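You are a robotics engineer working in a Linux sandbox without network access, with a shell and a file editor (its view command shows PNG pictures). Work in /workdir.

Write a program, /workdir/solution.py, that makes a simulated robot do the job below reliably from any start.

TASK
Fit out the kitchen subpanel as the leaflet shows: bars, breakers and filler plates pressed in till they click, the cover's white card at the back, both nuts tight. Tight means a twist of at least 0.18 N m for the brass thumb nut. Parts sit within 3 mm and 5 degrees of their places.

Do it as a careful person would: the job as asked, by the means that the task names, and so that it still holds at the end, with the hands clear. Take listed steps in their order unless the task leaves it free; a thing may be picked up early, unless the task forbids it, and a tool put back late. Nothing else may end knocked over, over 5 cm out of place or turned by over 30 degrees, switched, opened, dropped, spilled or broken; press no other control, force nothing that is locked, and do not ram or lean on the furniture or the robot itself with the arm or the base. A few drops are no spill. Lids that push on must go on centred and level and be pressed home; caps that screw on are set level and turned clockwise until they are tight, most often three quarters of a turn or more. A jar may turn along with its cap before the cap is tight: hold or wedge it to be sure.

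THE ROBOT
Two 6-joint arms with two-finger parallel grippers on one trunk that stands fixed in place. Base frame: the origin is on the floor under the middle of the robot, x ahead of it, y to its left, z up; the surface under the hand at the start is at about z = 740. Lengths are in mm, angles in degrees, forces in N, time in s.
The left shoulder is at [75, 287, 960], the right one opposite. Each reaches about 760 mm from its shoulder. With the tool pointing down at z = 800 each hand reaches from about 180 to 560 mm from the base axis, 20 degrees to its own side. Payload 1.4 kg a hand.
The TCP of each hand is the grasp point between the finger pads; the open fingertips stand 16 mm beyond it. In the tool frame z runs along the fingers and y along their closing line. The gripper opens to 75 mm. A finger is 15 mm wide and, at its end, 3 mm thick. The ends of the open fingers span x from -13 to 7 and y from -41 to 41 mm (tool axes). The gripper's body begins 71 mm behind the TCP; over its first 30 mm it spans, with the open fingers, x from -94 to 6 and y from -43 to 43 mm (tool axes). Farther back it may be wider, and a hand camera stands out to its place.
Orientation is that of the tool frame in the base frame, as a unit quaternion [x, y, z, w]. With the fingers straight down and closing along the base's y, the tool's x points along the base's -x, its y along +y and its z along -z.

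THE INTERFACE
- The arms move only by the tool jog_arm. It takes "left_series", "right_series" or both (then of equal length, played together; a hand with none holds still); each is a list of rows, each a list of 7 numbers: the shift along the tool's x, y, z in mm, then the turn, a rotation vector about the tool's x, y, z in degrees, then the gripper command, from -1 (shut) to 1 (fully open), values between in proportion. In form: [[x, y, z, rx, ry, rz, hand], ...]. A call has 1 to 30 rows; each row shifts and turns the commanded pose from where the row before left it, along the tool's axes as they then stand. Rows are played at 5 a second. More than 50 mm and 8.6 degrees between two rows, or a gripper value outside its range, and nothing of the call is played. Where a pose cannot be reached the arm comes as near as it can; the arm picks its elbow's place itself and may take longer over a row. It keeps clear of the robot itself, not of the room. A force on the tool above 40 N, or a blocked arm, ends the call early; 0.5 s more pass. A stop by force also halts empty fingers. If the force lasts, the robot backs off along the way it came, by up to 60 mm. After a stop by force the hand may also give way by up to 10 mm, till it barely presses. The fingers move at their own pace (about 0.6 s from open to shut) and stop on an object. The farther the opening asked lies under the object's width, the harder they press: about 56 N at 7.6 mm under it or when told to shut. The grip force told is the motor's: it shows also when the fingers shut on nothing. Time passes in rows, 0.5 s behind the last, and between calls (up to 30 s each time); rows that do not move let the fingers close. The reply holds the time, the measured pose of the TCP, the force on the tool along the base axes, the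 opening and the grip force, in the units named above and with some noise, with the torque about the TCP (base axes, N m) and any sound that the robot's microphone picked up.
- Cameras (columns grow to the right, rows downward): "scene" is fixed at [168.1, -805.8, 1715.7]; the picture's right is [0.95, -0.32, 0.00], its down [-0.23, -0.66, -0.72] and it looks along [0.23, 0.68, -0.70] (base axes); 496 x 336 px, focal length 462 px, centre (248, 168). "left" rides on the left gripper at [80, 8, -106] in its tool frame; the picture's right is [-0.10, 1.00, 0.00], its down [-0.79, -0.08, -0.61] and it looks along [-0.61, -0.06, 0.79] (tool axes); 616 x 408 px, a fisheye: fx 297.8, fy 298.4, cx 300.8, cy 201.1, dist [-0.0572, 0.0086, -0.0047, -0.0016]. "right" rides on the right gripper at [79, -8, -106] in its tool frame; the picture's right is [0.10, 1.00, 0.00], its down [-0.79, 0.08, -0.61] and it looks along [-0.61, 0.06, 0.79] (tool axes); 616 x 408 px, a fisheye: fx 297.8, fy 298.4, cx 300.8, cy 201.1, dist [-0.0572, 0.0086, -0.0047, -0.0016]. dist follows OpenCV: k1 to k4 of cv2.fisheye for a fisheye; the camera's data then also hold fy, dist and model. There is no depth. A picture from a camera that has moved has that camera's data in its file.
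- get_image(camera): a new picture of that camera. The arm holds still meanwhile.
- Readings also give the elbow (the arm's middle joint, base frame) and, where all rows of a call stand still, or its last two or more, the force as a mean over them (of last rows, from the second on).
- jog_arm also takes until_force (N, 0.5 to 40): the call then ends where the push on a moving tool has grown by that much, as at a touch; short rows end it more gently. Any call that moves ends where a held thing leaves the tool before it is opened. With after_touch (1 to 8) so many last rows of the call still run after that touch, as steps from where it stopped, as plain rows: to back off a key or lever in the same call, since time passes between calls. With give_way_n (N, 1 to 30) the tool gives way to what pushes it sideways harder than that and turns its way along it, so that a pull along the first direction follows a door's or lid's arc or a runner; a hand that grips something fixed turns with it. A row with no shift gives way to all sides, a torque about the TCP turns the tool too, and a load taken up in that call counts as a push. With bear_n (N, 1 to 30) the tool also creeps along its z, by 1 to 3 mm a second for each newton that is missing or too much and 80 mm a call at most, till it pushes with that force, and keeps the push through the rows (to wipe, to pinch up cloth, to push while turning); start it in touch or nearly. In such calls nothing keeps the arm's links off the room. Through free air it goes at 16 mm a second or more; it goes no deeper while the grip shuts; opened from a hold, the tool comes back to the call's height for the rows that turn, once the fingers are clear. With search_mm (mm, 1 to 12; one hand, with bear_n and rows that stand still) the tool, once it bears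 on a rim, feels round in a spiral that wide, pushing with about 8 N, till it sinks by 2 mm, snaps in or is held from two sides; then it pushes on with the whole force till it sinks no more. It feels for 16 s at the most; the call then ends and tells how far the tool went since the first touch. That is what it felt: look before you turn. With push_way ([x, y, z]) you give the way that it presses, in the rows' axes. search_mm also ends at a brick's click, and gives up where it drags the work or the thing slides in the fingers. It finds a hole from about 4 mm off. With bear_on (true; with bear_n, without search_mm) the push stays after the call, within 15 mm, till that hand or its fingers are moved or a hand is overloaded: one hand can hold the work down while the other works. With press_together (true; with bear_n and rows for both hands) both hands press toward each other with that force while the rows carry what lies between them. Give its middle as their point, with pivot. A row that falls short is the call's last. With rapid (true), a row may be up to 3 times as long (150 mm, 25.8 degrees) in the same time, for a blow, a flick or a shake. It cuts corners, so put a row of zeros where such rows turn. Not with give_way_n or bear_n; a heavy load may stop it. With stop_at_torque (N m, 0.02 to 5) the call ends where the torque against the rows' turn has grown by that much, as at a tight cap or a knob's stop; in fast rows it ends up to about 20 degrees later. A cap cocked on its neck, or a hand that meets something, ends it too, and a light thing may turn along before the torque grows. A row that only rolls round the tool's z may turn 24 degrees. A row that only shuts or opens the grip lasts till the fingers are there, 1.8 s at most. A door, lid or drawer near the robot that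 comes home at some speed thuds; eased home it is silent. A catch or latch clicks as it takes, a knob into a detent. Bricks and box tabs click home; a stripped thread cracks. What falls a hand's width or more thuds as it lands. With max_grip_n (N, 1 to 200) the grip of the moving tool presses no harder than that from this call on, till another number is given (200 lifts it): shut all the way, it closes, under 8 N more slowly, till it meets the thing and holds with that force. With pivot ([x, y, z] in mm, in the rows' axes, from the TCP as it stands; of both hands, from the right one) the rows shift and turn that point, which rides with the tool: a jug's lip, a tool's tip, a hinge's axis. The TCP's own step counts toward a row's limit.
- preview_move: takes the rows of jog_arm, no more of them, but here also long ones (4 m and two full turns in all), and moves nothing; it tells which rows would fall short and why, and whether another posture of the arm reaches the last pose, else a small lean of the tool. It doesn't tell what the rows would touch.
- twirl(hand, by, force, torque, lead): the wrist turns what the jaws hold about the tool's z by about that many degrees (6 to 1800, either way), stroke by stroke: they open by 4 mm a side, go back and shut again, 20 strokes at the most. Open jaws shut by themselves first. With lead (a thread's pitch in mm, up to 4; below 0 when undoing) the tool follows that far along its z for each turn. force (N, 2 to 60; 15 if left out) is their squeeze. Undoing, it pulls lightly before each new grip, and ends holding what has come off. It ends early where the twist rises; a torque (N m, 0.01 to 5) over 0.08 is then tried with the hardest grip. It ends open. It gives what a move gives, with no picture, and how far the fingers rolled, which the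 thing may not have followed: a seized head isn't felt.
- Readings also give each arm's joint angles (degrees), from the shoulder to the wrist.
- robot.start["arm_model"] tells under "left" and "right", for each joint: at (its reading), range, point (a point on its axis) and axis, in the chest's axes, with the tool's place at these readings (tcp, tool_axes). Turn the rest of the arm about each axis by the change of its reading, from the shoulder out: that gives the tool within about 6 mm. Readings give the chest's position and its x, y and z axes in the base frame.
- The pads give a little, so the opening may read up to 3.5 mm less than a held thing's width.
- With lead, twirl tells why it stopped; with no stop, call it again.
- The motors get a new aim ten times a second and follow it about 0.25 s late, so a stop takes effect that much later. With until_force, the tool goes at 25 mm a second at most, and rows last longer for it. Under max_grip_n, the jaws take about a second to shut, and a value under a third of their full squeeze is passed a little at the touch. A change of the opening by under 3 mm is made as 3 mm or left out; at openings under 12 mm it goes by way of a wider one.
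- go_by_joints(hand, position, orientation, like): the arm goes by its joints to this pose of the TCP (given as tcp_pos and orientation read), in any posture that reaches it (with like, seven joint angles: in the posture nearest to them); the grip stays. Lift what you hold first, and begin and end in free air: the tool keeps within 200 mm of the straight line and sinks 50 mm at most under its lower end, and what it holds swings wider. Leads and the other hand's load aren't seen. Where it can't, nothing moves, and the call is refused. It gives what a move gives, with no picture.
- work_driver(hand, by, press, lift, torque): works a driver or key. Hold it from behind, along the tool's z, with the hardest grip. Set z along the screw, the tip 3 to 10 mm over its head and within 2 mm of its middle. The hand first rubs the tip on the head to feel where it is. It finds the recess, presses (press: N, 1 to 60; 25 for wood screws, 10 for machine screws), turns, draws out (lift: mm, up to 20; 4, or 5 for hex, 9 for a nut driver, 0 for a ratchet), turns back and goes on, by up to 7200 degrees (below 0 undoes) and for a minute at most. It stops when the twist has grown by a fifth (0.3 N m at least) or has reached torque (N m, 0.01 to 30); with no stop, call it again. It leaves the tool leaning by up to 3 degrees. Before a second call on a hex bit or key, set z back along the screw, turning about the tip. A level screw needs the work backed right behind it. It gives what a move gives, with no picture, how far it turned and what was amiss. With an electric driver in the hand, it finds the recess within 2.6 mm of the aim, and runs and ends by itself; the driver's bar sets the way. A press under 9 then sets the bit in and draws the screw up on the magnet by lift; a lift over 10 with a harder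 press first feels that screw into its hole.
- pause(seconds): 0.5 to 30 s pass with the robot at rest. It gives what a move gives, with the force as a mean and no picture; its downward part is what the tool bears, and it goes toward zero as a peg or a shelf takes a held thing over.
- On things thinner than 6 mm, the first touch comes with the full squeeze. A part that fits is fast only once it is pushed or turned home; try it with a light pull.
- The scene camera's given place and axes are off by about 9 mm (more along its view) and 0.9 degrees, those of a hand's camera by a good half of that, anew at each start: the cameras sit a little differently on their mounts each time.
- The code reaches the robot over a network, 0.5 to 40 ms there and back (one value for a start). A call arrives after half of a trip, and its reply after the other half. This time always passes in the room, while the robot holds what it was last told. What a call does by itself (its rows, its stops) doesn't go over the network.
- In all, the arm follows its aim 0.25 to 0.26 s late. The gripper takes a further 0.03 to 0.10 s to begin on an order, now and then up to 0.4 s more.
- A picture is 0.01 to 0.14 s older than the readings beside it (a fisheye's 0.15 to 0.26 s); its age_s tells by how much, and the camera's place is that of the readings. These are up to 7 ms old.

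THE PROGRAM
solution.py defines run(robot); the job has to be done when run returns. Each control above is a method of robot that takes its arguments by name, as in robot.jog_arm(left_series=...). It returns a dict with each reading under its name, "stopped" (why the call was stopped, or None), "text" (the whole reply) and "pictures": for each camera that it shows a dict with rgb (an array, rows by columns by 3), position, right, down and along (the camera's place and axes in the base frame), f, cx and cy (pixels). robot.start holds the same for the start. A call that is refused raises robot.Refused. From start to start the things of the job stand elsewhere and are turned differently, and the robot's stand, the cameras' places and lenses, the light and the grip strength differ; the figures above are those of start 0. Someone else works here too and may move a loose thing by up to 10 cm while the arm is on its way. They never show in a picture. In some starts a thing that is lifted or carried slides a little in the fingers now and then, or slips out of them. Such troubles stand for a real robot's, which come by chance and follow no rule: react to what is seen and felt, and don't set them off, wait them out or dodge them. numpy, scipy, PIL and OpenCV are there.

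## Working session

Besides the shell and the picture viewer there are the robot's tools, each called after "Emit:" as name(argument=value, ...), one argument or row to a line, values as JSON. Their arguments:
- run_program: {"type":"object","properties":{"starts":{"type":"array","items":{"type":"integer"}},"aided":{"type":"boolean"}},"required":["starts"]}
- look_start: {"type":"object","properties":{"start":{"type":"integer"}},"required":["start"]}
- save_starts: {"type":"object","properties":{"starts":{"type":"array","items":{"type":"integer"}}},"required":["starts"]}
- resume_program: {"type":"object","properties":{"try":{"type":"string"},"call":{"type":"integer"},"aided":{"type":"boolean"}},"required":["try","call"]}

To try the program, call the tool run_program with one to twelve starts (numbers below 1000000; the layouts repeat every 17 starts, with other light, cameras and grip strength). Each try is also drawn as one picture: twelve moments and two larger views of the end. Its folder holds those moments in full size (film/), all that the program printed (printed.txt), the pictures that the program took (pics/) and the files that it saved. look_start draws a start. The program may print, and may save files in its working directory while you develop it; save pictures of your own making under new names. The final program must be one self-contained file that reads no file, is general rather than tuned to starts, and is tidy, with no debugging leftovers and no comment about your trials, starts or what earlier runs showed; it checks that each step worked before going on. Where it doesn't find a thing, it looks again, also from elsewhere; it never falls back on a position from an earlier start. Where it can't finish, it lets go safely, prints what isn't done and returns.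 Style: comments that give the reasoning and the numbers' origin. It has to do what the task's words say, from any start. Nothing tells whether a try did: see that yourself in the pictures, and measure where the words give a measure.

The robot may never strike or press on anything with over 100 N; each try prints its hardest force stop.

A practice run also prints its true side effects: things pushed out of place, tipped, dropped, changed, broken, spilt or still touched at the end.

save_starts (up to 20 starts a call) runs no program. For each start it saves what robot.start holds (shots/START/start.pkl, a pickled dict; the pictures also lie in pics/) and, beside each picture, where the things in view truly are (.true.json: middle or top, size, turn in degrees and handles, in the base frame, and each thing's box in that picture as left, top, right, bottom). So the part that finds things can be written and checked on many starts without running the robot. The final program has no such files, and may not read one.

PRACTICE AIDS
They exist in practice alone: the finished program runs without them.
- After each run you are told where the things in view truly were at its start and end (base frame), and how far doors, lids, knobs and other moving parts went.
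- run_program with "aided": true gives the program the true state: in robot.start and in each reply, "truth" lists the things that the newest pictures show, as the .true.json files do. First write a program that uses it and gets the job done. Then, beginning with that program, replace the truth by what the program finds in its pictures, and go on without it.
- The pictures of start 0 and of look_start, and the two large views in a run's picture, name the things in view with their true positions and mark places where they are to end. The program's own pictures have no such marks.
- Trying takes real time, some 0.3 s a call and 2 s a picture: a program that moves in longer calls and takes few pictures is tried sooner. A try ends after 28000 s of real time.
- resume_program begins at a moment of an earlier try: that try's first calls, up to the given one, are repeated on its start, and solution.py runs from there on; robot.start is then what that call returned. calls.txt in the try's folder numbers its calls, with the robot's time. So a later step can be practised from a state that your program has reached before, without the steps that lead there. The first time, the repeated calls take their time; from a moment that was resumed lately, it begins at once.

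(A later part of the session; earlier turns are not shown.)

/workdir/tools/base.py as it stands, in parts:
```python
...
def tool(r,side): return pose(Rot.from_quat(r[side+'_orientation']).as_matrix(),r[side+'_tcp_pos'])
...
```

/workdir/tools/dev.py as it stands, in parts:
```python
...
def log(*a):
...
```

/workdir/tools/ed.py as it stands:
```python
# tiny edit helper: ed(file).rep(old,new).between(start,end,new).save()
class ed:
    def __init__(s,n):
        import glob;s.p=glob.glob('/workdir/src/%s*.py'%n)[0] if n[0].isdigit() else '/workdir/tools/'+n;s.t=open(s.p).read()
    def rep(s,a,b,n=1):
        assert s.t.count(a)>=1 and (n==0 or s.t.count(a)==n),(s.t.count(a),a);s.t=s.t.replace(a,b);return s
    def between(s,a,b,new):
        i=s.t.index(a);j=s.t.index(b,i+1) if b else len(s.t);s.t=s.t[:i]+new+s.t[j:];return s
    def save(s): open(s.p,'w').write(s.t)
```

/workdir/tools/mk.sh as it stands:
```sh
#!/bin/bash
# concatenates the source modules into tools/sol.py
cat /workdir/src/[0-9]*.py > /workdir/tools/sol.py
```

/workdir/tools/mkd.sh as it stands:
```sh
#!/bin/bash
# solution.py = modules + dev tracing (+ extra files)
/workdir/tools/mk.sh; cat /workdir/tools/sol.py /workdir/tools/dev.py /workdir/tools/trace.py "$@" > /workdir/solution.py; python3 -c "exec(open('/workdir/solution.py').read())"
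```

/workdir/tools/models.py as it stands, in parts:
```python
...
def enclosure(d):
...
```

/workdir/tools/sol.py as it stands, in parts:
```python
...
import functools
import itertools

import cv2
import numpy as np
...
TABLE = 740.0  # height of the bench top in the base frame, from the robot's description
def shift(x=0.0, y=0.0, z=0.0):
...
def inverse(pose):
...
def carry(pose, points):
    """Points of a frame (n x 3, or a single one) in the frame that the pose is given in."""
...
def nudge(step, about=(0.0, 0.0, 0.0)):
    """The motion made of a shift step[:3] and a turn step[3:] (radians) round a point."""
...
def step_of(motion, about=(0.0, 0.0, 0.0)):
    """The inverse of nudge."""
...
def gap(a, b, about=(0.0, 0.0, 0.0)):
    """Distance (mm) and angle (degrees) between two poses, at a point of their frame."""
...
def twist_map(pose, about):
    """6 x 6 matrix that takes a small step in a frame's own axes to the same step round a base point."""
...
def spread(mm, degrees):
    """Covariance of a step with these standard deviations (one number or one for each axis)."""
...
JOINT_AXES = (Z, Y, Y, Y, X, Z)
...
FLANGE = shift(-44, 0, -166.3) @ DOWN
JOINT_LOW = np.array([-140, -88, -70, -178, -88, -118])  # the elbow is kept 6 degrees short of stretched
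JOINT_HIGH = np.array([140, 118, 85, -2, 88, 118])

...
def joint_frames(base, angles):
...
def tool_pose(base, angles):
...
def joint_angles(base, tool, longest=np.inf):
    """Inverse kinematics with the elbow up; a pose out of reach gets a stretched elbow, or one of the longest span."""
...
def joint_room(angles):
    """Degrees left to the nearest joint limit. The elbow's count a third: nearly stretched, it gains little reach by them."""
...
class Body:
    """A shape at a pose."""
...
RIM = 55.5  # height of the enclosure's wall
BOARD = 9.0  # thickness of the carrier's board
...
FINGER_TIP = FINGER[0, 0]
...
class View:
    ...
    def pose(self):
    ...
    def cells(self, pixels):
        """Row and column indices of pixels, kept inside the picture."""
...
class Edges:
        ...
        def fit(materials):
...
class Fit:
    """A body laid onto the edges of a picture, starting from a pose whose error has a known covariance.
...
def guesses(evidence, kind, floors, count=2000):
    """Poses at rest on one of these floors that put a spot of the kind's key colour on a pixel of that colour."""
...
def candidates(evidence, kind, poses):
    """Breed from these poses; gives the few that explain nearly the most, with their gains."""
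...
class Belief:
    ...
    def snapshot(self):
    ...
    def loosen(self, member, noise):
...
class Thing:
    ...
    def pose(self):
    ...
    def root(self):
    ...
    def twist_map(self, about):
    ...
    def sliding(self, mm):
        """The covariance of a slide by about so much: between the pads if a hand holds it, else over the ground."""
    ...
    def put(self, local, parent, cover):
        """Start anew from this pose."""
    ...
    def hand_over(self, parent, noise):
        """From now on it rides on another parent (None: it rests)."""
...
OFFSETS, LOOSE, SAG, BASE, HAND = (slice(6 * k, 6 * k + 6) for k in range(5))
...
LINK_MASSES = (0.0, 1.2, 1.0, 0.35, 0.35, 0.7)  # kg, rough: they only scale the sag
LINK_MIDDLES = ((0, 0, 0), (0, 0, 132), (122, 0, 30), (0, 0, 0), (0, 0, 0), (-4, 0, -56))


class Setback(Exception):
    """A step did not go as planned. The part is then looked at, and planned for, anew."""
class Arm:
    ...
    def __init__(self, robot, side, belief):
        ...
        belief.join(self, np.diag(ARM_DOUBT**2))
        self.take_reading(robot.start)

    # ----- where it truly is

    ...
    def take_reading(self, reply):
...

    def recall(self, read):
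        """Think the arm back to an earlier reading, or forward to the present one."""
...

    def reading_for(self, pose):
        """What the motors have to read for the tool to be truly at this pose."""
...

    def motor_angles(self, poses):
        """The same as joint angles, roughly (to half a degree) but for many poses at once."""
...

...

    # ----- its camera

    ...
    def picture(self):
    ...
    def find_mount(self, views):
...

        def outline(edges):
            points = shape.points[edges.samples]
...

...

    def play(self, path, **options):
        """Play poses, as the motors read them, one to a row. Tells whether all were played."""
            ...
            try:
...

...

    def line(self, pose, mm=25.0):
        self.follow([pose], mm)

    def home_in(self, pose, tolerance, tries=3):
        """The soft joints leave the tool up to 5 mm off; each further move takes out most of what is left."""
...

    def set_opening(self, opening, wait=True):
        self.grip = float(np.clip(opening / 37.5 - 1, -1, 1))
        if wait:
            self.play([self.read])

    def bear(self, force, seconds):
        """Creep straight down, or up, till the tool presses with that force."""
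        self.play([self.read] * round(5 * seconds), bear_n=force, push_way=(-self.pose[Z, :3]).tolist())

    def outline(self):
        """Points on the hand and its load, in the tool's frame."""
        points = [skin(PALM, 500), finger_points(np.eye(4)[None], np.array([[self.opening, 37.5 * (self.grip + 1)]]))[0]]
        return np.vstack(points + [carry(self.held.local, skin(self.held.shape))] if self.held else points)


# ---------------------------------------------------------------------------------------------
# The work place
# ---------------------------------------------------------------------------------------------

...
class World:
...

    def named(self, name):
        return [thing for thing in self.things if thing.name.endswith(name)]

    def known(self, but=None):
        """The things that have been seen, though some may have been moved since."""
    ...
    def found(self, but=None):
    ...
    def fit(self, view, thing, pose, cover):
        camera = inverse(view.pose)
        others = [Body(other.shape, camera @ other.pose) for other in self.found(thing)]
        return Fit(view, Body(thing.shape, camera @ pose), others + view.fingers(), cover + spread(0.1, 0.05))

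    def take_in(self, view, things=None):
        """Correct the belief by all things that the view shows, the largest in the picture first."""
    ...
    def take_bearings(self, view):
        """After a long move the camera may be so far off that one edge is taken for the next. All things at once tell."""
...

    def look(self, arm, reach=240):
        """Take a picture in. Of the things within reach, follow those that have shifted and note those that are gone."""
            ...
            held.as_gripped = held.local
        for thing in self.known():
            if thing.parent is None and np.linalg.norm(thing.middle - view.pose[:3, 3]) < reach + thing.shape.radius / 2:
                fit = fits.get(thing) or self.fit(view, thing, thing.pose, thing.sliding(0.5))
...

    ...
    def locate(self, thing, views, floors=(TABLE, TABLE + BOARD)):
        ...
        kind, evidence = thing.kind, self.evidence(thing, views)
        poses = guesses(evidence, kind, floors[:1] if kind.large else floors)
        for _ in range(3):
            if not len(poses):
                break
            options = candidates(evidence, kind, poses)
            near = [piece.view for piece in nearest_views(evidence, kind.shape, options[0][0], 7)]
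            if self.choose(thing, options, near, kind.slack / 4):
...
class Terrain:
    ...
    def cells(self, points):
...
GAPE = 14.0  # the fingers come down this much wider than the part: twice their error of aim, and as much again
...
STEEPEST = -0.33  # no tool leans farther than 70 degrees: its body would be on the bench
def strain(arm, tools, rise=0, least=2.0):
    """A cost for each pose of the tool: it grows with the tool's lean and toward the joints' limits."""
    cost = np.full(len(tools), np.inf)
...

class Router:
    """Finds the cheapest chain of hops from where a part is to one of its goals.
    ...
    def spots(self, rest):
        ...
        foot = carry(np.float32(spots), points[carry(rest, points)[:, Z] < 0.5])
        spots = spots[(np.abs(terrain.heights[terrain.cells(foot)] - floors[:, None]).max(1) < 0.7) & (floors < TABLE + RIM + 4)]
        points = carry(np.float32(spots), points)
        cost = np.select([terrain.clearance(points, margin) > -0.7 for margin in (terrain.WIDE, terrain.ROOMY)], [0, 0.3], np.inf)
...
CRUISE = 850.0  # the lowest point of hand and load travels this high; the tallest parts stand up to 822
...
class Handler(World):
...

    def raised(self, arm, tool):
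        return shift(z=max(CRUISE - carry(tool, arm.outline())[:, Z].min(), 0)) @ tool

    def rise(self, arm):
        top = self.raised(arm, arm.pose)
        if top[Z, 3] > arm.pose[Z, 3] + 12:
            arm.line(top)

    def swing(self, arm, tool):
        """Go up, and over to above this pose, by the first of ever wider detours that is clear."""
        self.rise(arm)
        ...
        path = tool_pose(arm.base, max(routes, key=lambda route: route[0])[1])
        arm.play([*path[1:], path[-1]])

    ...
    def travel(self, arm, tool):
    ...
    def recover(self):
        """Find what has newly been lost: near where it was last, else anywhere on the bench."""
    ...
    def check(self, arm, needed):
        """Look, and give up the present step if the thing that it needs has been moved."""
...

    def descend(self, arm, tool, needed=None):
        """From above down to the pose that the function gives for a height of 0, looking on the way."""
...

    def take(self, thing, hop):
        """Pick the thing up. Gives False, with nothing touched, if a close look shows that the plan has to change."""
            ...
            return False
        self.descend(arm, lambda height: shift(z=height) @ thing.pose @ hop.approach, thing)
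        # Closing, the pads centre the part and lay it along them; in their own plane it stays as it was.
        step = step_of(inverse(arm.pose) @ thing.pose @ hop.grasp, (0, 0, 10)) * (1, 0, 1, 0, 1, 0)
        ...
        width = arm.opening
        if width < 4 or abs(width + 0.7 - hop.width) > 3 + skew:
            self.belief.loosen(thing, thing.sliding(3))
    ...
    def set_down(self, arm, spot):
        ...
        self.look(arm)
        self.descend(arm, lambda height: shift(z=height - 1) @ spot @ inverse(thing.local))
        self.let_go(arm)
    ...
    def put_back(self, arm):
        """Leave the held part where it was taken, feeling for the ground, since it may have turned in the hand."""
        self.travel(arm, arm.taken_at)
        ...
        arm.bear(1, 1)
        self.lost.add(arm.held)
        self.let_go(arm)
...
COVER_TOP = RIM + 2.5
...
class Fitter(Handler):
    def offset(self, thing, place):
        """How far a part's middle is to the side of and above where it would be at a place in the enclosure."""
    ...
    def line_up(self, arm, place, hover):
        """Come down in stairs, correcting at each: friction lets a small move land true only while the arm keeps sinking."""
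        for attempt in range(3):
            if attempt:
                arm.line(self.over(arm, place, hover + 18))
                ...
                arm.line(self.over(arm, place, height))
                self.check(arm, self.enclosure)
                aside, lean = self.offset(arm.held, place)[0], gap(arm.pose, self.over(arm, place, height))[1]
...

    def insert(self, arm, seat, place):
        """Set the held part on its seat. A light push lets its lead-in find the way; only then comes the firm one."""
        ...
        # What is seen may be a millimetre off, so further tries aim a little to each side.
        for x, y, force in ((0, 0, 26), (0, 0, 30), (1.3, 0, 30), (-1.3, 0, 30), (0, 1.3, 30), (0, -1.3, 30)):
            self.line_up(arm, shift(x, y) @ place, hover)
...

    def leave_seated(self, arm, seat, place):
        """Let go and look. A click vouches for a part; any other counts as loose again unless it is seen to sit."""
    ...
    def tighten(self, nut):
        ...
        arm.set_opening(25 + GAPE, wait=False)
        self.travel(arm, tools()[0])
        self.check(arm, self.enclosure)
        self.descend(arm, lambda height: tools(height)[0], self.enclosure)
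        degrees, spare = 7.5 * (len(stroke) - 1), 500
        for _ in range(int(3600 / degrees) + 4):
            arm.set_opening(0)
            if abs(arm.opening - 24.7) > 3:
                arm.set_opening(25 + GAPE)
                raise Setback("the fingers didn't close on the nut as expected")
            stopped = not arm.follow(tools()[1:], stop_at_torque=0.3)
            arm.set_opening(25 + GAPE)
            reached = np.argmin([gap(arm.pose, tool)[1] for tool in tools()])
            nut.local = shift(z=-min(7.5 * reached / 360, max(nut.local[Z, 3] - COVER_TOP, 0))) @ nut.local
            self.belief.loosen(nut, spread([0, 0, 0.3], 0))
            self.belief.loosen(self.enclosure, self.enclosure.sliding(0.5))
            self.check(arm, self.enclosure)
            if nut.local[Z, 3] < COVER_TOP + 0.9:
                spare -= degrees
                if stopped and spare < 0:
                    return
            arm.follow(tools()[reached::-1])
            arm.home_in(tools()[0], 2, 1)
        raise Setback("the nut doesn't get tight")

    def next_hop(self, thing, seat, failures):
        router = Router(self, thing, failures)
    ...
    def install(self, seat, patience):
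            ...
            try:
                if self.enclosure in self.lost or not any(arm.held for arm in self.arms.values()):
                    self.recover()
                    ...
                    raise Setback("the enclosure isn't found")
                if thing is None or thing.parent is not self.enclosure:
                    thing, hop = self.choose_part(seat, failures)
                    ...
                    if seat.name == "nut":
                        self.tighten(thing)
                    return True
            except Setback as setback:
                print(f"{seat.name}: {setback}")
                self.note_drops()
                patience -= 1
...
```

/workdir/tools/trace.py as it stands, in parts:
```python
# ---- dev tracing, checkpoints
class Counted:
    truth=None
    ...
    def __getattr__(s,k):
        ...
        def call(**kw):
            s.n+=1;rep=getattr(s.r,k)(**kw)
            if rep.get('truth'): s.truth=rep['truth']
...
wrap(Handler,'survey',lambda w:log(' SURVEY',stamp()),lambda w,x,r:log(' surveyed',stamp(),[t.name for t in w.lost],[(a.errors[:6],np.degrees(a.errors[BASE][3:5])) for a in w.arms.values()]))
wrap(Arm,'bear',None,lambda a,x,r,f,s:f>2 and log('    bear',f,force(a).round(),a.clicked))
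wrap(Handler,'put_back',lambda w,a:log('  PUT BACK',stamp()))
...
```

```bash
cd /workdir && cat src/45_search.py && grep -n -E "turned|stroke" runs/025_start5/log.txt | head -40
```

```text
# ---------------------------------------------------------------------------------------------
# Finding a thing anywhere: guess many poses, and keep the one whose colours explain the most
# ---------------------------------------------------------------------------------------------


@functools.cache
class Dots:
    """About so many points on a shape's outside. Small patches of a colour tell the most, so they get more."""

    WAYS = carry(turn(Z, 137.5 * np.arange(200)) @ turn(Y, np.degrees(np.arccos(np.linspace(1, -1, 200)))), (0, 0, 1))

    def __init__(self, shape, count):
        materials, corners, normals = (np.array(column) for column in zip(*shape.faces))
        areas = np.linalg.norm(np.cross(corners[:, 1] - corners[:, 0], corners[:, 2] - corners[:, 0]), axis=1) / 2
        face = np.searchsorted(np.cumsum(areas) / areas.sum(), (np.arange(12000) + 0.5) / 12000)
        points = np.einsum("nk,nki->ni", np.random.default_rng(0).dirichlet((1, 1, 1), len(face)), corners[face])
        outside = (shape.distance(points + 0.02 * normals[face]) > 0) & (materials[face] != ANY)
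        points, normals, materials = points[outside], normals[face[outside]], materials[face[outside]]
        # Of these many, take again and again the one that is farthest from all taken; it stands for those nearest to it.
        density = np.bincount(materials)[materials, None] ** -0.2
        places = np.float32(np.c_[np.c_[points, normals * shape.radius / np.sqrt(count) * 3] * density, 1000 * materials])
        kept, apart, nearest = [], np.full(len(places), np.inf), np.zeros(len(places), int)
        for number in range(count):
            kept.append(apart.argmax())
            squares = np.einsum("ni,ni->n", *[places - places[kept[-1]]] * 2)
            nearest[squares < apart], apart = number, np.minimum(apart, squares)
        share = np.bincount(nearest)
        middles = np.transpose([np.bincount(nearest, column) / share for column in points.T])
        middles -= normals[kept] * np.sum((middles - points[kept]) * normals[kept], 1, keepdims=True)
        self.points, self.normals, self.materials = np.float32(middles), np.float32(normals[kept]), materials[kept]
        self.areas, self.middle = np.float32(share * areas.sum() / len(face)), shape.middle
        self.open = np.ones((len(self.WAYS), len(kept)), np.float32)  # for a camera 350 mm away in each of the ways
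        for row, camera in zip(self.open, shape.middle + 350 * self.WAYS):
            front = np.sum((camera - self.points) * self.normals, 1) > 0
            rays = self.points[front] - camera
            row[front] = shape.cast(camera, unit(rays))[0] > np.linalg.norm(rays, axis=1) - 0.5

    def unhidden(self, cameras):
        """How far each dot is clear of the shape's other parts, for cameras at these places in its frame."""
        weights = np.maximum(np.float32(unit(cameras - self.middle) @ self.WAYS.T) - 0.965, 0)  # ways within 15 degrees
        used = weights.any(0)
        return cv2.gemm(weights[:, used] / weights.sum(1, keepdims=True), self.open[used], 1, None, 0)


class Evidence:
    """What a view shows of a kind of thing, beyond the bare wood and the bodies that are placed already."""

    POOR = -3.5  # all scores below this count alike: the pixel shows something else

    def __init__(self, view, bodies, kind):
        self.view, self.pose = view, view.pose
        rows, columns = view.clear.shape
        bodies = [Body(body.shape, inverse(self.pose) @ body.pose) for body in bodies] + view.fingers()
        depth, index, material, _ = cast(np.zeros(3), view.grid, bodies)
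        material[(index < 0) | (material == PLY)] = WOOD
        depth, material = (cv2.resize(np.float32(values).reshape(rows // 2, -1), (columns, rows), interpolation=cv2.INTER_NEAREST)
                           for values in (depth, material))
        self.depth, self.backdrop = view.clear * depth, np.full((rows, columns), self.POOR, np.float32)
        for stuff in (WOOD, PLY, *np.unique(material[::2, ::2]).astype(int)):
            near = cv2.dilate(np.uint8(material == (WOOD if stuff == PLY else stuff)), np.ones((3, 3), np.uint8)) > 0
            self.backdrop[near] = np.maximum(self.backdrop[near], view.scores[near, stuff])
        if not kind.large:  # patches of its colour that are far larger than the thing are floor or furniture
            window, open_ = [int(4 * kind.shape.radius * view.focal[0] / max(self.pose[Z, 3] - TABLE, 100))] * 2, self.depth > 150
            excess = np.maximum(view.scores[..., kind.key] - self.backdrop, 0) * open_
            self.backdrop += np.minimum(excess, 1.5 * cv2.blur(excess, window) / (cv2.blur(np.float32(open_), window) + 0.05))

    def gains(self, points, materials):
        """How much better these materials at these points (camera frame) fit than the backdrop; which of them show."""
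        rows, columns = self.view.cells(self.view.project(points))
        shown = self.depth[rows, columns] > np.sqrt(np.einsum("...i,...i", points, points)) - 4
        scores = np.maximum(np.float32(self.view.scores[rows, columns, materials]), self.POOR)
        return shown * (scores - self.backdrop[rows, columns]), shown

    def worth(self, poses, dots):
        """For each pose of a shape, the gains summed over the pixels that it covers, and their number."""
        poses = np.float32(inverse(self.pose) @ poses)
        points = carry(poses, dots.points)
        cameras = inverse(poses)[:, :3, 3]
        facing = np.maximum(cameras @ dots.normals.T - np.sum(dots.points * dots.normals, 1), 0)
        pixels = facing * dots.areas * dots.unhidden(cameras) * self.view.focal[0] ** 2
        pixels /= np.einsum("kni,kni->kn", points, points) ** 1.5
        gains, shown = self.gains(points, dots.materials)
        return np.array([(gains * pixels).sum(1), (shown * pixels).sum(1)])


def worth(evidence, poses, dots):
    return sum(piece.worth(poses, dots) for piece in evidence)


def in_work_area(points):
    """Ahead of the robot's own table, and no farther from it than the leaflet stands."""
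    return (points[..., X] > 170) & (points[..., X] < 900) & (np.abs(points[..., Y]) < 850)


def guesses(evidence, kind, floors, count=2000):
    """Poses at rest on one of these floors that put a spot of the kind's key colour on a pixel of that colour."""
    random, dots = np.random.default_rng(0), Dots(kind.shape, 400)
    spots, normals = dots.points[dots.materials == kind.key], dots.normals[dots.materials == kind.key]
    cameras, rays = [], []
    for piece in evidence:
        score = piece.view.scores[..., kind.key]
        rows, columns = np.nonzero((score > -1) & (score > piece.backdrop + 1) & (piece.depth > 0))
        rays.append(piece.view.rays(np.c_[columns, rows]) @ piece.pose[:3, :3].T)
        cameras.append(np.tile(piece.pose[:3, 3], (len(rows), 1)))
    cameras, rays = np.vstack(cameras), np.vstack(rays)
    usable = np.flatnonzero((rays[:, Z] < -0.2) & in_work_area(cameras + rays * (TABLE + 20 - cameras[:, Z:]) / rays[:, Z:]))
    if not len(usable):
        return np.zeros((0, 4, 4))
    pixel, spot, rest = (random.choice(among, 20 * count) for among in (usable, len(spots), len(kind.rests)))
    cameras, rays, poses = cameras[pixel], rays[pixel], turn(Z, random.uniform(0, 360, 20 * count)) @ kind.rests[rest]
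    spots, normals = (np.einsum("nij,nj->ni", poses[:, :3, :3], values[spot]) for values in (spots, normals))
    heights = spots[:, Z] + poses[:, Z, 3] + random.choice(floors, 20 * count)
    points = cameras + rays * ((heights - cameras[:, Z]) / rays[:, Z])[:, None]
    poses[:, :3, 3] = points - spots
    # The spot has to face the camera, and the other views should show its colour at that point too.
    agree = sum(piece.gains(carry(inverse(piece.pose), points), kind.key)[0] for piece in evidence)
    agree = np.where((np.sum(normals * rays, 1) < 0) & in_work_area(points), agree, -np.inf)
    return poses[np.argsort(-agree * random.uniform(0.3, 1, len(agree)))[:count]]


def climb(evidence, shape, pose, cover, dots=400, trials=80, rounds=6):
    """The pose that explains the most, within about this covariance, by sampling ever closer round the best."""
    random, root = np.random.default_rng(0), np.linalg.cholesky(cover)
    centre, scatter = np.zeros(6), np.eye(6)
    for _ in range(rounds):
        steps = centre + random.standard_normal((trials, 6)) @ scatter.T
        gain, pixels = worth(evidence, pose @ nudge(steps @ root.T, shape.middle), Dots(shape, dots))
        best = steps[np.argsort(0.004 * pixels.mean() * np.sum(steps**2, 1) - gain)[: trials // 7]] - centre
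        # Scatter is taken round the old centre, so that it stays wide along the way that it is going.
        centre, scatter = centre + best.mean(0), np.linalg.cholesky(0.8 * best.T @ best / len(best) + 0.2 * scatter @ scatter.T)
    return pose @ nudge(root @ centre, shape.middle)


def ranked(evidence, shape, poses, dots):
    """The poses and their gains, the best first."""
    gains = worth(evidence, np.array(poses), Dots(shape, dots))[0]
    return np.array(poses)[np.argsort(-gains)], -np.sort(-gains)


def unlike(kind, poses, most):
    """Indices of the first so many poses that differ clearly from all before them."""
    left, picked = np.arange(len(poses)), []
    while len(left) and len(picked) < most:
        picked.append(left[0])
        left = left[~kind.alike(poses[left], poses[left[0]])]
    return picked


def nearest_views(evidence, shape, pose, most=6):
    pixels = np.array([piece.worth(pose[None], Dots(shape, 120))[1, 0] for piece in evidence])
    return [evidence[k] for k in np.argsort(-pixels)[: np.clip(np.count_nonzero(pixels), 1, most)]]


def candidates(evidence, kind, poses):
    """Breed from these poses; gives the few that explain nearly the most, with their gains."""
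    random, shape, root = np.random.default_rng(0), kind.shape, np.linalg.cholesky(kind.slack)
    poses = ranked(evidence, shape, poses, 120)[0]
    for scale in (1.2, 1.0, 0.8, 0.6):
        parents = poses[unlike(kind, poses, 16)]
        poses = parents[:, None] @ nudge(random.standard_normal((len(parents), 24, 6)) @ root.T * scale, shape.middle)
        # A box looks much the same after a quarter or half turn, so the best is tried in all such ways.
        poses = ranked(evidence, shape, [*parents, *poses.reshape(-1, 4, 4), *parents[0] @ kind.turns], 120)[0]
    poses, gains = ranked(evidence, shape, poses[unlike(kind, poses, 8)], 400)
    poses = [climb(nearest_views(evidence, shape, pose), shape, pose, kind.slack / 2)
             for pose in poses[gains >= gains[0] - abs(gains[0]) / 3][:5]]
    best = ranked(evidence, shape, poses, 1200)[0][0]
    poses, gains = ranked(evidence, shape, [*poses, *best @ kind.turns], 1200)
    return [(poses[k], gains[k]) for k in unlike(kind, poses, 5) if gains[k] >= gains[0] - abs(gains[0]) / 7]


376:  stroke left 28 tilt0 z20.3
380:    turned True h6.4 left 1 off [ 1.2 -0.6 -0.7] [-2.  2. -0.] Tz0.06 24.5
382:    turned True h5.7 left 1 off [ 0.6 -1.7 -1.6] [ 3. -0. -0.] Tz0.00 24.8
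384:    turned True h4.9 left 0 off [ 1.2 -0.  -0.6] [ 2. -1.  0.] Tz0.02 25.0
386:    turned True h4.3 left 0 off [ 1.2  0.  -1.1] [2. 1. 0.] Tz0.00 25.0
388:    turned True h3.5 left 1 off [1.5 0.8 0.5] [ 2. -0.  1.] Tz0.04 24.8
390:    turned True h2.9 left 0 off [ 1.   0.5 -1.4] [1. 2. 1.] Tz0.05 24.8
392:    turned True h2.4 left 0 off [ 0.9  1.4 -0.7] [4. 0. 0.] Tz0.04 25.2
394:    turned True h1.9 left 1 off [ 1.3  0.8 -0.3] [1. 0. 1.] Tz0.03 25.0
396:    turned True h1.2 left 1 off [ 0.9  1.2 -0.6] [ 2. -0. -1.] Tz0.03 24.5
398:    turned True h0.5 left 0 off [ 1.1  2.  -1.5] [ 3.  1. -1.] Tz0.02 25.0
401:    turned False h-0.0 left 51 off [ 0.3  1.8 -0.3] [-0.  1.  0.] Tz-0.03 25.0
437:  stroke left 28 tilt0 z20.3
441:    turned True h6.6 left 0 off [ 1.   0.3 -2.5] [ 3. -3.  0.] Tz0.03 24.8
443:    turned True h6.0 left 0 off [ 1.  -0.2 -0.4] [ 1. -1.  0.] Tz0.03 25.0
445:    turned True h5.2 left 1 off [ 1.2  0.1 -1.1] [ 2. -1.  0.] Tz0.06 25.0
447:    turned True h4.8 left 1 off [1.4 0.4 0. ] [ 2. -2. -0.] Tz0.03 24.5
449:    turned True h4.3 left 1 off [ 0.9  0.1 -0.2] [ 2. -1.  0.] Tz0.08 25.0
451:    turned True h3.5 left 1 off [ 1.3  0.4 -0.4] [ 4. -4. -0.] Tz0.06 25.0
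453:    turned True h2.9 left 1 off [ 1.8  1.6 -0.6] [ 1. -2. -0.] Tz0.04 24.8
455:    turned True h2.2 left 1 off [1.8 1.2 1.1] [ 3. -2.  0.] Tz-0.03 24.8
457:    turned True h1.6 left 1 off [1.7 1.5 1.3] [ 0. -0.  0.] Tz-0.02 25.2
459:    turned True h1.0 left 0 off [ 0.8  0.  -0.7] [ 2. -2. -1.] Tz-0.03 25.0
462:    turned False h0.6 left 46 off [0.3 1.9 0.6] [ 2. -2.  1.] Tz-0.14 24.5
465:    turned False h0.2 left 163 off [ 1.   1.2 -0.2] [ 2. -1.  0.] Tz-0.08 24.5
```

```bash
cd /workdir && cat src/40_vision.py
```

```text
# ---------------------------------------------------------------------------------------------
# Pictures
# ---------------------------------------------------------------------------------------------

# A colour is told by ln(red / green), ln(blue / green) and ln(brightness), less the bench top's,
# which takes out the camera's tint and exposure. These are the materials' means, measured so.
COLOURS = np.array([
    [0, 0, 0], [0, 0, -0.05], [-0.04, 0.06, 0.05], [-0.05, 0.17, -1.1], [-0.11, 0.23, -0.28], [-0.09, 0.19, 0.17],
    [-0.06, 0.16, -0.25], [0.4, -0.15, -0.65], [0.12, -0.38, -0.38], [0.75, 0.12, -0.72], [-0.55, -0.23, -0.76],
    [-0.4, 0.66, -0.55], [0.06, -0.9, -0.38],
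])
IN_SHADE = np.array([{WHITE: GREY, GREY: BLACK, STEEL: BLACK}.get(stuff, stuff) for stuff in range(len(COLOURS))])
BENCH_COLOUR = np.array([0.13, -0.24, 5.0])  # its usual value, where the estimate starts
GRIPPER_OUTLINE = np.array([(110, 285), (500, 285), (500, 350), (450, 408), (160, 408), (110, 350)])  # in pixels


def colour_features(image):
    logs = np.log(image + 8)
    return np.dstack([logs[..., 0] - logs[..., 1], logs[..., 2] - logs[..., 1], logs.mean(-1)])


def material_scores(features):
    """Per pixel and material, the log likelihood less that of the likeliest material."""
    scores = np.zeros(features.shape[:2] + (len(COLOURS),), np.float32)
    warm = np.array([0.035, -0.05, -0.2])  # shade is lit by the wood, so it is darker and warmer
    for material in range(WOOD, len(COLOURS)):
        pale = np.append(COLOURS[material, :2] - COLOURS[GREY, :2], 0) * 0.2  # gloss and print wash a colour out
        cover = np.diag([0.03, 0.03, 0.3]) ** 2 + np.outer(warm, warm) + np.outer(pale, pale)
        whiten = np.linalg.inv(np.linalg.cholesky(cover))
        off = cv2.transform(features, np.c_[whiten, -whiten @ COLOURS[material]].astype(np.float32))
        squares = cv2.transform(off * off, np.ones((1, 3), np.float32))
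        scores[..., material] = np.log(np.linalg.det(whiten)) - 5 * np.log1p(squares / 7)  # Student's t
    scores[..., 1:] -= scores[..., 1:].max(-1, keepdims=True)
    return np.maximum(scores, -6).astype(np.float16)


class View:
    """One picture of a hand camera, with what the arm read when it was taken."""

    def __init__(self, picture, arm):
        self.arm, self.opening = arm, arm.opening
        axes = Rotation.from_matrix(np.array([picture["right"], picture["down"], picture["along"]]).T).as_matrix()
        self.read = make_pose(axes, picture["position"]) @ inverse(arm.given_mount)
        self.angles = joint_angles(arm.base, self.read)
        self.focal, self.centre = np.float32([[picture["f"], picture["fy"]], [picture["cx"], picture["cy"]]])
        self.lens = np.float32([*picture["dist"][::-1], 1])
        self.image = cv2.GaussianBlur(picture["rgb"].astype(np.float32), (0, 0), 0.6)
        rows, columns = np.indices(self.image.shape[:2])
        clear = (np.hypot(columns - self.centre[0], rows - self.centre[1]) < 290).astype(np.uint8)  # the image circle
        cv2.fillPoly(clear, [GRIPPER_OUTLINE.astype(np.int32)], 0)
        self.clear = cv2.erode(clear, np.ones((7, 7), np.uint8), borderValue=0) > 0
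        features = colour_features(self.image)
        arm.learn_bench_colour(features[self.clear][::7])
        self.scores = material_scores(features - arm.bench_colour.astype(np.float32))

    @property
    def pose(self):
        return self.arm.true_pose(self.read) @ self.arm.mount

    def grid(self):
        """Rays through every other pixel."""
        rows, columns = self.clear.shape
        return np.float32(self.rays(np.mgrid[0.5:columns:2, 0.5:rows:2].T.reshape(-1, 2)))

    def fingers(self):
        """The fingers in the camera's frame."""
        return [Body(shape, inverse(self.arm.mount) @ pose) for shape, pose in finger_poses(self.opening)]

    def project(self, points):
        """Pixels of points in the camera's frame (OpenCV's fisheye model)."""
        radius = np.hypot(points[..., 0], points[..., 1]) + 1e-9
        angle = np.minimum(np.arctan2(radius, points[..., 2]), 1.3)
        return self.centre + self.focal * points[..., :2] * (angle * np.polyval(self.lens, angle**2) / radius)[..., None]

    def rays(self, pixels):
        flat = (pixels - self.centre) / self.focal
        angle = radius = np.linalg.norm(flat, axis=-1, keepdims=True) + 1e-9
        for _ in range(6):
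            angle = np.minimum(radius / np.polyval(self.lens, angle**2), 1.3)
        return np.concatenate([flat / radius * np.sin(angle), np.cos(angle)], -1)

    def cells(self, pixels):
        """Row and column indices of pixels, kept inside the picture."""
        cells = np.clip(np.rint(pixels).astype(int), 0, np.array(self.clear.shape[::-1]) - 1)
        return cells[..., 1], cells[..., 0]


class Edges:
    """The points on a body's edges that a view should show, with the materials on either side.

    The body and the others, which hide it or lie behind it, are given in the camera's frame.
    """

    def __init__(self, view, body, others, most=400):
        shape, rotation = body.shape, body.pose[:3, :3]
        points = carry(body.pose, shape.points)
        facing = np.einsum("nki,ni->nk", shape.normals @ rotation.T, points) < 0
        smooth = facing.all(1) & (np.einsum("ni,ni->n", *shape.normals.transpose(1, 0, 2)) > 0.6)
        pixels = view.project(points)
        chosen = np.flatnonzero(facing.any(1) & ~smooth & view.clear[view.cells(pixels)])
        chosen = np.random.default_rng(0).permutation(chosen)[: 2 * most]
        points, pixels, depth = points[chosen], pixels[chosen], np.linalg.norm(points[chosen], axis=1)
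        run = view.project(points + shape.tangents[chosen] @ rotation.T) - pixels
        across = unit(run[:, ::-1] * (-1, 1))
        # Rays just beside the edge tell whether it shows; those 2 px off, whether another edge blurs it.
        beside = view.rays(pixels + np.array([-2.2, -0.4, 0.4, 2.2])[:, None, None] * across)
        hit, index, material, normal = (
            values.reshape(4, len(chosen), *values.shape[1:])
            for values in cast(np.zeros(3), beside.reshape(-1, 3), [body, *others])
        )
        alike = (material[1:] == material[:-1]) & (index[1:] == index[:-1])
        alike &= (np.sum(normal[1:] * normal[:-1], -1) > 0.6) | (index[1:] < 0)
        shown = ((index[1:3] == 0) & (np.abs(hit[1:3] - depth) < 4)).any(0) & (hit[1:3].min(0) > depth - 4)
        shown &= ~alike[1] | (np.abs(hit[1] - hit[2]) > 5)
        shown &= np.linalg.norm(run, axis=1) * depth / view.focal[0] > 0.3  # not seen end on
        self.view, self.samples, self.pixels, self.across = view, chosen[shown], pixels[shown], across[shown]
        self.materials, self.depth, points = material[1:3, shown], depth[shown], points[shown]
        self.trust = np.where((alike[0] & alike[2])[shown], 1.0, 0.35)
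        self.trust *= np.where(self.materials[0] == self.materials[1], 0.4, 1.0)  # told by shading alone
        self.line = np.unique(shape.ends[self.samples] @ (10000, 1), return_inverse=True)[1]
        # Pixels across the edge for each mm of shift and radian of turn round the body's middle.
        self.pull = np.stack([((view.project(points + 0.01 * axis) - self.pixels) * self.across).sum(1)
                              for axis in rotation.T], 1) / 0.01
        self.jacobian = np.hstack([self.pull, np.cross(shape.points[self.samples] - shape.middle, self.pull)])

    def scan(self, reach):
        """Offsets across the edges, every half pixel, how edge-like (0 to 1) each is, and its exact place."""
        offsets = np.arange(-reach - 1, reach + 1.1, 0.5)
        line = self.pixels[:, None] + offsets[:, None] * self.across[:, None]
        along = self.across[:, None, ::-1] * (-1, 1)
        colours = sum(cv2.remap(self.view.image, (line + k * along).astype(np.float32), None, cv2.INTER_LINEAR,
                                borderMode=cv2.BORDER_REPLICATE) for k in (-1, 0, 1)) / 3
        slope = np.linalg.norm(colours[:, 2:] - colours[:, :-2], axis=2)
        before, slope, after = slope[:, :-2], slope[:, 1:-1], slope[:, 2:]
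        offsets, line = offsets[2:-2], line[:, 2:-2]
        places = offsets + 0.25 * (before - after) / np.minimum(before - 2 * slope + after, -1e-6)
        strength = slope**2 / (slope**2 + 50) * ((slope >= before) & (slope > after))  # grain gives slopes up to 4
        sides = [self.view.cells(line + side * self.across[:, None]) for side in (-2, 2)]

        def fit(materials):
            return sum(np.float32(self.view.scores[(*cells, stuff[:, None])]) for cells, stuff in zip(sides, materials))

        shaded = np.where(self.depth < 220, IN_SHADE[self.materials], self.materials)  # so near, the hand's shadow may fall
        right, wrong = (np.maximum(fit(self.materials[::way]), fit(shaded[::way]) - 0.5) for way in (1, -1))
        strength *= np.exp(0.17 * right + 0.3 * np.clip(right - wrong, -3, 0))
        return offsets, strength, places


def search_step(jacobian, trust, offsets, strength, cover):
    """The step that lays the most edge points on edges, by sampling ever closer round the best."""
    random = np.random.default_rng(1)
    root, weight = np.linalg.cholesky(cover), trust * min(0.5, 120 / trust.sum())
    pixels, centre, scatter = jacobian @ root, np.zeros(6), 1.4 * np.eye(6)
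    for _ in range(7):
        blur = max(0.7, 0.25 * np.sqrt(np.mean(np.sum((pixels @ scatter) ** 2, 1))))
        table = blur_peaks(strength, blur)
        trials = centre + random.standard_normal((500, 6)) @ scatter.T
        trials[0] = centre
        columns = np.clip(np.rint((trials @ pixels.T - offsets[0]) * 2).astype(int), 0, len(offsets) - 1)
        worth = table[np.arange(len(trust)), columns] @ weight - 0.25 * np.sum(trials**2, 1)
        best = trials[np.argsort(-worth)[:20]]
        centre, scatter = best.mean(0), np.linalg.cholesky(1.5 * np.cov(best.T) + 1e-6 * np.eye(6))
    return root @ centre


def blur_peaks(strength, blur):
    """Each peak widened to a tent of its own height, falling to nothing over about 2.5 blurs."""
    table, fall = strength.copy(), np.exp(-0.35 / blur)
    for k in range(1, table.shape[1]):
        np.maximum(table[:, k], fall * table[:, k - 1], out=table[:, k])
        np.maximum(table[:, -k - 1], fall * table[:, -k], out=table[:, -k - 1])
    return table


class Fit:
    """A body laid onto the edges of a picture, starting from a pose whose error has a known covariance.

    step is the correction in the body's frame; information and pull are the normal equations that
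    the picture adds; match is the share of the expected edges that were found, and size their number.
    """

    def __init__(self, view, body, others, cover, sift=None):
        self.step, self.match, self.size = np.zeros(6), 0.0, 0.0
        self.information, self.pull = np.zeros((6, 6)), np.zeros(6)
        stiffness, doubt = np.linalg.inv(cover), cover
        for _ in range(4):
            edges = Edges(view, Body(body.shape, body.pose @ nudge(self.step, body.shape.middle)), others)
            if sift:
                edges.trust *= sift(edges)
            if edges.trust.sum() < 4:
                self.match = self.size = 0.0
                return
            scatter = np.sqrt(np.einsum("ni,ij,nj->n", edges.jacobian, doubt, edges.jacobian))
            offsets, strength, places = edges.scan(int(np.clip(3 * np.percentile(scatter, 80) + 2, 4, 26)))
            step = np.zeros(6)
            if np.percentile(scatter, 80) > 1.0:
                step = search_step(edges.jacobian, edges.trust, offsets, strength, doubt)
            step = self.refine(edges, strength, places, step, stiffness)
            self.step = step_of(nudge(self.step) @ nudge(step))
            self.edges = edges
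            if np.percentile(np.abs(edges.jacobian @ step), 90) < 1.0:
                break
            doubt = np.linalg.inv(stiffness + self.information / 30)
        self.surprise = self.step @ stiffness @ self.step

    def refine(self, edges, strength, places, step, stiffness):
        jacobian, rows = edges.jacobian, np.arange(len(strength))
        # The points of one edge share its error (0.2 px, and 0.2 mm in the model), so an edge counts as two.
        variance = 0.2**2 + (0.2 * edges.view.focal[0] / edges.depth) ** 2
        for width in (1.6, 1.2, 0.9, 0.7, 0.6, 0.6):
            off = places - (jacobian @ step)[:, None]
            nearest = (strength / (1 + (off / width / 1.5) ** 2)).argmax(1)
            found, off = strength[rows, nearest], off[rows, nearest]
            weight = edges.trust * found / (1 + (off / width) ** 2) ** 2
            weight /= 0.3**2 + variance * np.bincount(edges.line, weight)[edges.line] / 2
            self.information = jacobian.T @ (jacobian * weight[:, None])
            self.pull = jacobian.T @ (weight * off) + self.information @ (self.step + step)
            step = np.linalg.solve(self.information + stiffness, self.pull) - self.step
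        self.size = edges.trust.sum()
        self.match = edges.trust @ (found / (1 + (off / 1.2) ** 4)) / self.size
        self.off, self.weight = off, weight
        return step
```

```bash
cd /workdir && cat > /tmp/e1.py <<'EOF'
import sys; sys.path.insert(0,'/workdir/tools')
from ed import ed
ed('10').rep('import itertools\n','import itertools\nimport re\n').save()
e=ed('60')
e.rep('''(0, 0, 0), (0, 0, 0), (-4, 0, -56))
''','''(0, 0, 0), (0, 0, 0), (-4, 0, -56))
STIFFNESS = np.array([80, 80, 80, 10, 10, 10])  # of the joints, N m to the radian, measured by pushing on the bench
''')
e.rep('''        self.take_reading(robot.start)
''','''        self.take_reading(robot.start)
        self.aim = self.read  # where the last row was meant to end
''')
e.rep('''    def recall(self, read):''','''    def doubt_more(self):
        self.belief.loosen(self, np.diag(np.isin(np.arange(len(self.errors)), np.r_[LOOSE]) * 0.5**2))

    def recall(self, read):''')
e.between('    def motor_angles(','    # ----- its camera','''    def motor_angles(self, poses, longest=np.inf):
        """The same as joint angles, roughly (to half a degree) but for many poses at once."""
        return joint_angles(self.base @ nudge(self.errors[BASE]), poses, longest) - self.errors[OFFSETS]

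    def rough_poses(self, angles):
        """The inverse of motor_angles."""
        return tool_pose(self.base @ nudge(self.errors[BASE]), angles + self.errors[OFFSETS])

    def drawn_in(self, pose):
        """The pose, brought so near that the elbow is bent by 25 degrees: a straighter one crawls and sways."""
        return self.rough_poses(self.motor_angles(pose, 504))

''')
e.between('    def play(','    def line(','''    def play(self, path, start=None, may_stop=False, **options):
        """Play poses, as the motors read them, one to a row if the row's limits allow. Tells whether all were played.

        Rows are steps of the command. Counted from the present reading, they make up for the arm's lag as well.
        """
        path = [self.read if start is None else start, *path]
        path[1:] = [pose for a, b in zip(path, path[1:]) for pose in between(a, b, 48, 8.4)]
        steps = [step_of(inverse(a) @ b) for a, b in zip(path, path[1:])]
        rows = [[*step[:3].tolist(), *np.degrees(step[3:]).tolist(), self.grip] for step in steps]
        for first in range(0, len(rows), 30):
            try:
                reply = self.robot.jog_arm(**{self.side + "_series": rows[first:first + 30]}, **options)
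            except self.robot.Refused as refusal:
                raise Setback(f"a move was refused: {refusal}") from None
            self.take_reading(reply)
            self.aim = self.read if reply["stopped"] else path[min(first + 30, len(rows))]
            for sound in re.findall(r"\\b(?:snap|pop)\\b", reply["text"]):  # a part clicks in, or is pulled out
                self.clicked = sound == "snap"
            if self.held and self.opening < 4:
                raise Setback(f"the {self.held.name} slipped out of the fingers")
            if reply["stopped"] and not may_stop:
                raise Setback(reply["stopped"])
            if reply["stopped"]:
                return False
        return True

    def wait(self, rows):
        return self.play([self.aim] * rows, self.aim, True)

    def follow(self, poses, mm=25.0, **options):
        """Move the tool through these true poses, straight from one to the next."""
        path = [self.reading_for(pose) for a, b in zip([self.pose, *poses], poses) for pose in between(a, b, mm, 7.6)]
        return self.play(path + 2 * path[-1:], **options)  # still rows, since pictures are a quarter second old

''')
e.between('    def set_opening(','    def outline(','''    def set_opening(self, opening, wait=True):
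        self.grip = float(np.clip(opening / 37.5 - 1, -1, 1))
        if wait and not (self.wait(1) or self.wait(1)):  # a jolt as the fingers meet or leave a part may stop them once
            raise Setback("the fingers are stopped by force")

    def press(self, force):
        """Push the held part straight down with that force, then ease off till the arm bears on nothing.

        The joints are springs. Each is aimed past its place by the torque that the push asks of it, which
        leaves no force to the side; a command that simply lay deeper would shove the enclosure about.
        """
        frames, about = joint_frames(self.base, self.angles), carry(self.read @ self.held.local, self.held.shape.middle)
        levers = np.array([twist_map(frame, about)[Z, 3 + axis] for frame, axis in zip(frames, JOINT_AXES)]) / 1000
        shares = [*np.linspace(0.3, 1, 8), 1, 1, 1, 0.7, 0.4, 0.15, 0, 0] if force else [0, 0]
        angles = self.angles - np.degrees(np.outer(shares, force * levers / STIFFNESS))
        self.play(list(tool_pose(self.base, np.clip(angles, JOINT_LOW, JOINT_HIGH))), self.aim, True)

''')
e.save()

e=ed('70')
e.rep('''    def named(self, name):''','''    @property
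    def panel(self):
        """The enclosure; once the cover is on and hides it, the cover stands for both."""
        return self.enclosure.root

    def named(self, name):''')
e.rep('''        others = [Body(other.shape, camera @ other.pose) for other in self.found(thing)]
        return Fit(''','''        others = [Body(other.shape, camera @ other.pose) for other in self.known(thing)
                  if other.root not in self.lost or other.root is thing]
        return Fit(''')
e.between('    def look(self, arm','        for thing in self.known():\n            if thing.parent is None and np','''    def glance(self, arm):
        """Take a picture in; gives the fit of each thing."""
        view, held = arm.picture(), arm.held
        self.view = view
        self.take_bearings(view)
        if held:
            # Every picture shows a held part from the same side and so has the same small bias, which must not add up.
            if held.as_gripped is not None:
                held.put(held.as_gripped, arm, held.sliding(0.9))
            if self.follow(held):
                held.as_gripped = None
        fits = self.take_in(view)
        if held and held.as_gripped is None:
            held.as_gripped = held.local
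        return fits

    def look(self, arm, reach=280):
        """Glance. Of the things within reach, follow those that have shifted and note those that are gone."""
        before, fits = self.belief.snapshot(), self.glance(arm)
        resting = [fit for thing, fit in fits.items() if thing.root.parent is None]
        if sum(fit.size * (fit.match - 0.4) for fit in resting) < -2:
            # When nothing fits, the camera is at fault: the arm still swayed, or it is farther off than usual.
            self.belief.restore(before)
            arm.wait(3)
            arm.doubt_more()
            fits = self.glance(arm)
        view = self.view
''')
e.rep('''        poses = guesses(evidence, kind, floors[:1] if kind.large else floors)
        for _ in range(3):
            if not len(poses):
                break
            options = candidates(evidence, kind, poses)
''','''        if kind.large:
            floors = [TABLE + RIM * (thing is self.panel is self.cover)]
        poses = guesses(evidence, kind, floors)
        for _ in range(3):
            if not len(poses):
                break
            options = candidates(evidence, kind, poses)
            if kind.large and thing.local is not None:  # it looks much the same either way round, but a shove doesn't turn it so
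                options = [(pose if pose[:3, X] @ thing.pose[:3, X] > 0 else pose @ kind.turns[0], gain) for pose, gain in options]
''')
e.save()

e=ed('80')
e.between('    """A cost for each pose of the tool: it grows','class Router','''    """A cost for each pose of the tool: it grows with the tool's lean, toward the joints' limits and as the elbow straightens."""
    cost = np.full(len(tools), np.inf)
    near = np.flatnonzero((tools[:, Z, Z] < STEEPEST) & (np.linalg.norm(tools[:, :2, 3] - arm.base[:2, 3], axis=1) < 750))
    angles = np.array([arm.motor_angles(shift(z=height) @ tools[near]) for height in {0, rise}])
    room, bend = joint_room(angles).min(0), angles[..., 2].min(0) - STRETCHED
    cost[near] = 1 + tools[near, Z, Z] + 0.6 * np.exp(-np.abs(room) / 4) + 1.5 * np.exp(-((bend / 13) ** 2))
    cost[near[room < least]] = np.inf
    return cost


''')
e.rep('''        spots = spots[(np.abs(terrain.heights[terrain.cells(foot)] - floors[:, None]).max(1) < 0.7) & (floors < TABLE + RIM + 4)]
''','''        highest = TABLE + 4 + (RIM if rest[Z, Z] > 0.9 else BOARD)  # what lies on its side might roll off the panel
        spots = spots[(np.abs(terrain.heights[terrain.cells(foot)] - floors[:, None]).max(1) < 0.7) & (floors < highest)]
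''')
e.save()
ed('10').rep('''JOINT_LOW = np.array([-140, -88, -70, -178, -88, -118])  # the elbow is kept 6 degrees short of stretched
''','''STRETCHED = -76  # the elbow's angle when the arm is straight
JOINT_LOW = np.array([-140, -88, STRETCHED + 6, -178, -88, -118])
''').save()

e=ed('85')
e.between('    def raised(','    def swing(','''    def raised(self, arm, tool):
        return arm.drawn_in(shift(z=max(CRUISE - carry(tool, arm.outline())[:, Z].min(), 0)) @ tool)

    def rise(self, arm):
        top = self.raised(arm, arm.pose)
        lift = top[Z, 3] - arm.pose[Z, 3]
        if lift > 12:
            arm.follow([shift(z=0.4 * lift) @ arm.pose, top])

''')
e.rep('arm.play([*path[1:], path[-1]])','arm.play([*path[1:], *4 * [path[-1]]])  # after a long swing the arm needs a second to settle')
e.between('    def descend(','    def take(','''    def descend(self, arm, tool, clear, needed=None):
        """From above down to the pose that the function gives for a height of 0. The aim is mended where all is clear."""
        for height in clear + np.array([8, 4, 0]):
            arm.line(tool(height))
            self.check(arm, needed)
            if np.linalg.norm((arm.pose - tool(height))[:2, 3]) < 3:
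                break
        arm.line(tool(5))
        arm.line(tool(0))
        if arm.home_in(tool(0), 1.6, 2) > 5:
            raise Setback("the hand didn't get down")

''')
e.rep('''        self.descend(arm, lambda height: shift(z=height) @ thing.pose @ hop.approach, thing)
''','''        depth = carry(thing.pose, thing.shape.corners)[:, Z].max() - carry(thing.pose @ hop.approach, (0, 0, FINGER_TIP))[Z]
        self.descend(arm, lambda height: shift(z=height) @ thing.pose @ hop.approach, depth + 6, thing)
''')
e.rep('abs(width + 0.7 - hop.width) > 3 + skew','abs(width + 0.3 - hop.width) > 3.5 + skew')
e.rep('shift(z=height - 1) @ spot @ inverse(thing.local))','shift(z=height - 1) @ spot @ inverse(thing.local), 16)')
e.between('        """Leave the held part where it was taken','        self.lost.add(arm.held)','''        """Leave the held part where it was taken. Should it have turned in the hand, the soft arm gives way."""
        self.travel(arm, arm.taken_at)
        arm.line(shift(z=25) @ arm.taken_at)
        arm.follow([shift(z=-2) @ arm.taken_at], 6)
        arm.press(0)
''')
e.save()

e=ed('90')
e.between('        for attempt in range(3):\n            if attempt:','    def insert(','''        for slack in np.linspace(1.2, 2.0, 7):  # mm and degrees; the parts' lead-ins take 2 mm
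            height = self.offset(arm.held, place)[1]
            if height < hover + 1:
                height = hover + 22
                arm.line(self.over(arm, place, height))
            height = np.clip(height - 4, hover - 1, hover + 9)
            arm.line(self.over(arm, place, height))
            self.check(arm, self.panel)
            if self.offset(arm.held, place)[0] < slack and gap(arm.pose, self.over(arm, place, height))[1] < slack + 0.3:
                return

''')
e.between('        for x, y, force in ((0, 0, 26)','    def leave_seated(','''        for x, y in ((0, 0), (0, 0), (1.3, 0), (-1.3, 0), (0, 1.3), (0, -1.3)):
            aim = shift(x, y) @ place
            self.line_up(arm, aim, hover)
            arm.follow([self.over(arm, aim, seat.rests - 10)], 8)  # 10 mm too deep makes a push of about 4 N
            self.belief.loosen(self.panel, self.panel.sliding(0.3))
            self.check(arm, self.panel)
            aside, height = self.offset(thing, place)
            for force in (24, 31) if seat.clicks and aside < 3 and height < seat.rests + 6 else (0,):  # clips take up to 25 N
                arm.press(0 if arm.clicked else force)
                self.belief.loosen(self.panel, self.panel.sliding(force / 30))
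                if arm.clicked:
                    break
            if arm.clicked if seat.clicks else aside < 3 and height < seat.rests + 4:
                return self.leave_seated(arm, seat, place)
            arm.line(shift(z=hover + 18 - height) @ arm.pose)
        return False

''')
e.between('        self.travel(arm, tools()[0])','    def next_hop(','''        self.travel(arm, tools()[0])
        self.check(arm, self.panel)
        self.descend(arm, lambda height: tools(height)[0], 18, self.panel)
        stops = 0
        for _ in range(int(3600 / (7.5 * (len(stroke) - 1))) + 4):  # six turns bring it down; ten are allowed
            arm.set_opening(0)
            if abs(arm.opening - 24.7) > 3:
                arm.set_opening(25 + GAPE)
                raise Setback("the fingers didn't close on the nut as expected")
            stops = 0 if arm.follow(tools()[1:], may_stop=True, stop_at_torque=0.3) else stops + 1
            arm.set_opening(25 + GAPE)
            reached = np.argmin([gap(arm.pose, tool)[1] for tool in tools()])
            nut.local = shift(z=-min(7.5 * reached / 360, max(nut.local[Z, 3] - COVER_TOP, 0))) @ nut.local
            self.belief.loosen(nut, spread([0, 0, 0.3], 0))
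            self.belief.loosen(self.panel, self.panel.sliding(0.5))
            self.check(arm, self.panel)
            # One stop may be a snag. Tight is what stops the next stroke too, within its first 60 degrees.
            if stops > 1 and reached <= 8 and nut.local[Z, 3] < COVER_TOP + 2:
                return
            arm.follow(tools()[reached::-1])
            arm.home_in(tools()[0], 2, 1)
        raise Setback("the nut doesn't get tight")

''')
e.rep('self.check(arm, self.enclosure)','self.check(arm, self.panel)',0)
e.between('                if self.enclosure in self.lost or not any','                if thing is None or thing.parent','''                if self.panel in self.lost or not any(arm.held for arm in self.arms.values()):
                    self.recover()
                if self.panel in self.lost:
                    self.sought.discard(self.panel)
                    patience -= 3
                    raise Setback("the panel isn't found")
''')
e.rep('''                        self.tighten(thing)
''','''                        self.tighten(thing)
                    if seat.name == "cover":
                        thing.hand_over(None, 0)
                        self.enclosure.hand_over(thing, 0)
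''')
e.save()

e=ed('trace.py')
e.rep("wrap(Arm,'bear',None,lambda a,x,r,f,s:f>2 and log('    bear',f,force(a).round(),a.clicked))","wrap(Arm,'press',lambda a,f:a.pose,lambda a,x,r,f:log('    press',f,'moved',(a.pose-x)[:3,3],force(a).round(),a.clicked))\nwrap(Arm,'doubt_more',lambda a:log('    RETAKE'))")
e.rep("            s.n+=1;rep=","            if s.n>CAP: log('CAP');raise SystemExit\n            s.n+=1;rep=")
e.rep("class Counted:","CAP=1250\nclass Counted:")
e.save()
EOF
python3 /tmp/e1.py && tools/mkd.sh && echo ok; grep -h "heard" runs/025_start1/log.txt | sort | uniq -c | sort -rn | head; free -m
```

```text
ok
      1       ! 50  heard: snap
      1       ! 395  heard: snap
      1       ! 338  heard: snap
      1       ! 311  heard: snap
      1       ! 286  heard: snap
      1       ! 260  heard: snap
      1       ! 231  heard: snap
      1       ! 187  heard: snap
      1       ! 161  heard: snap
               total        used        free      shared  buff/cache   available
Mem:            3984         374        3549          13         291        3609
Swap:              0           0           0
```

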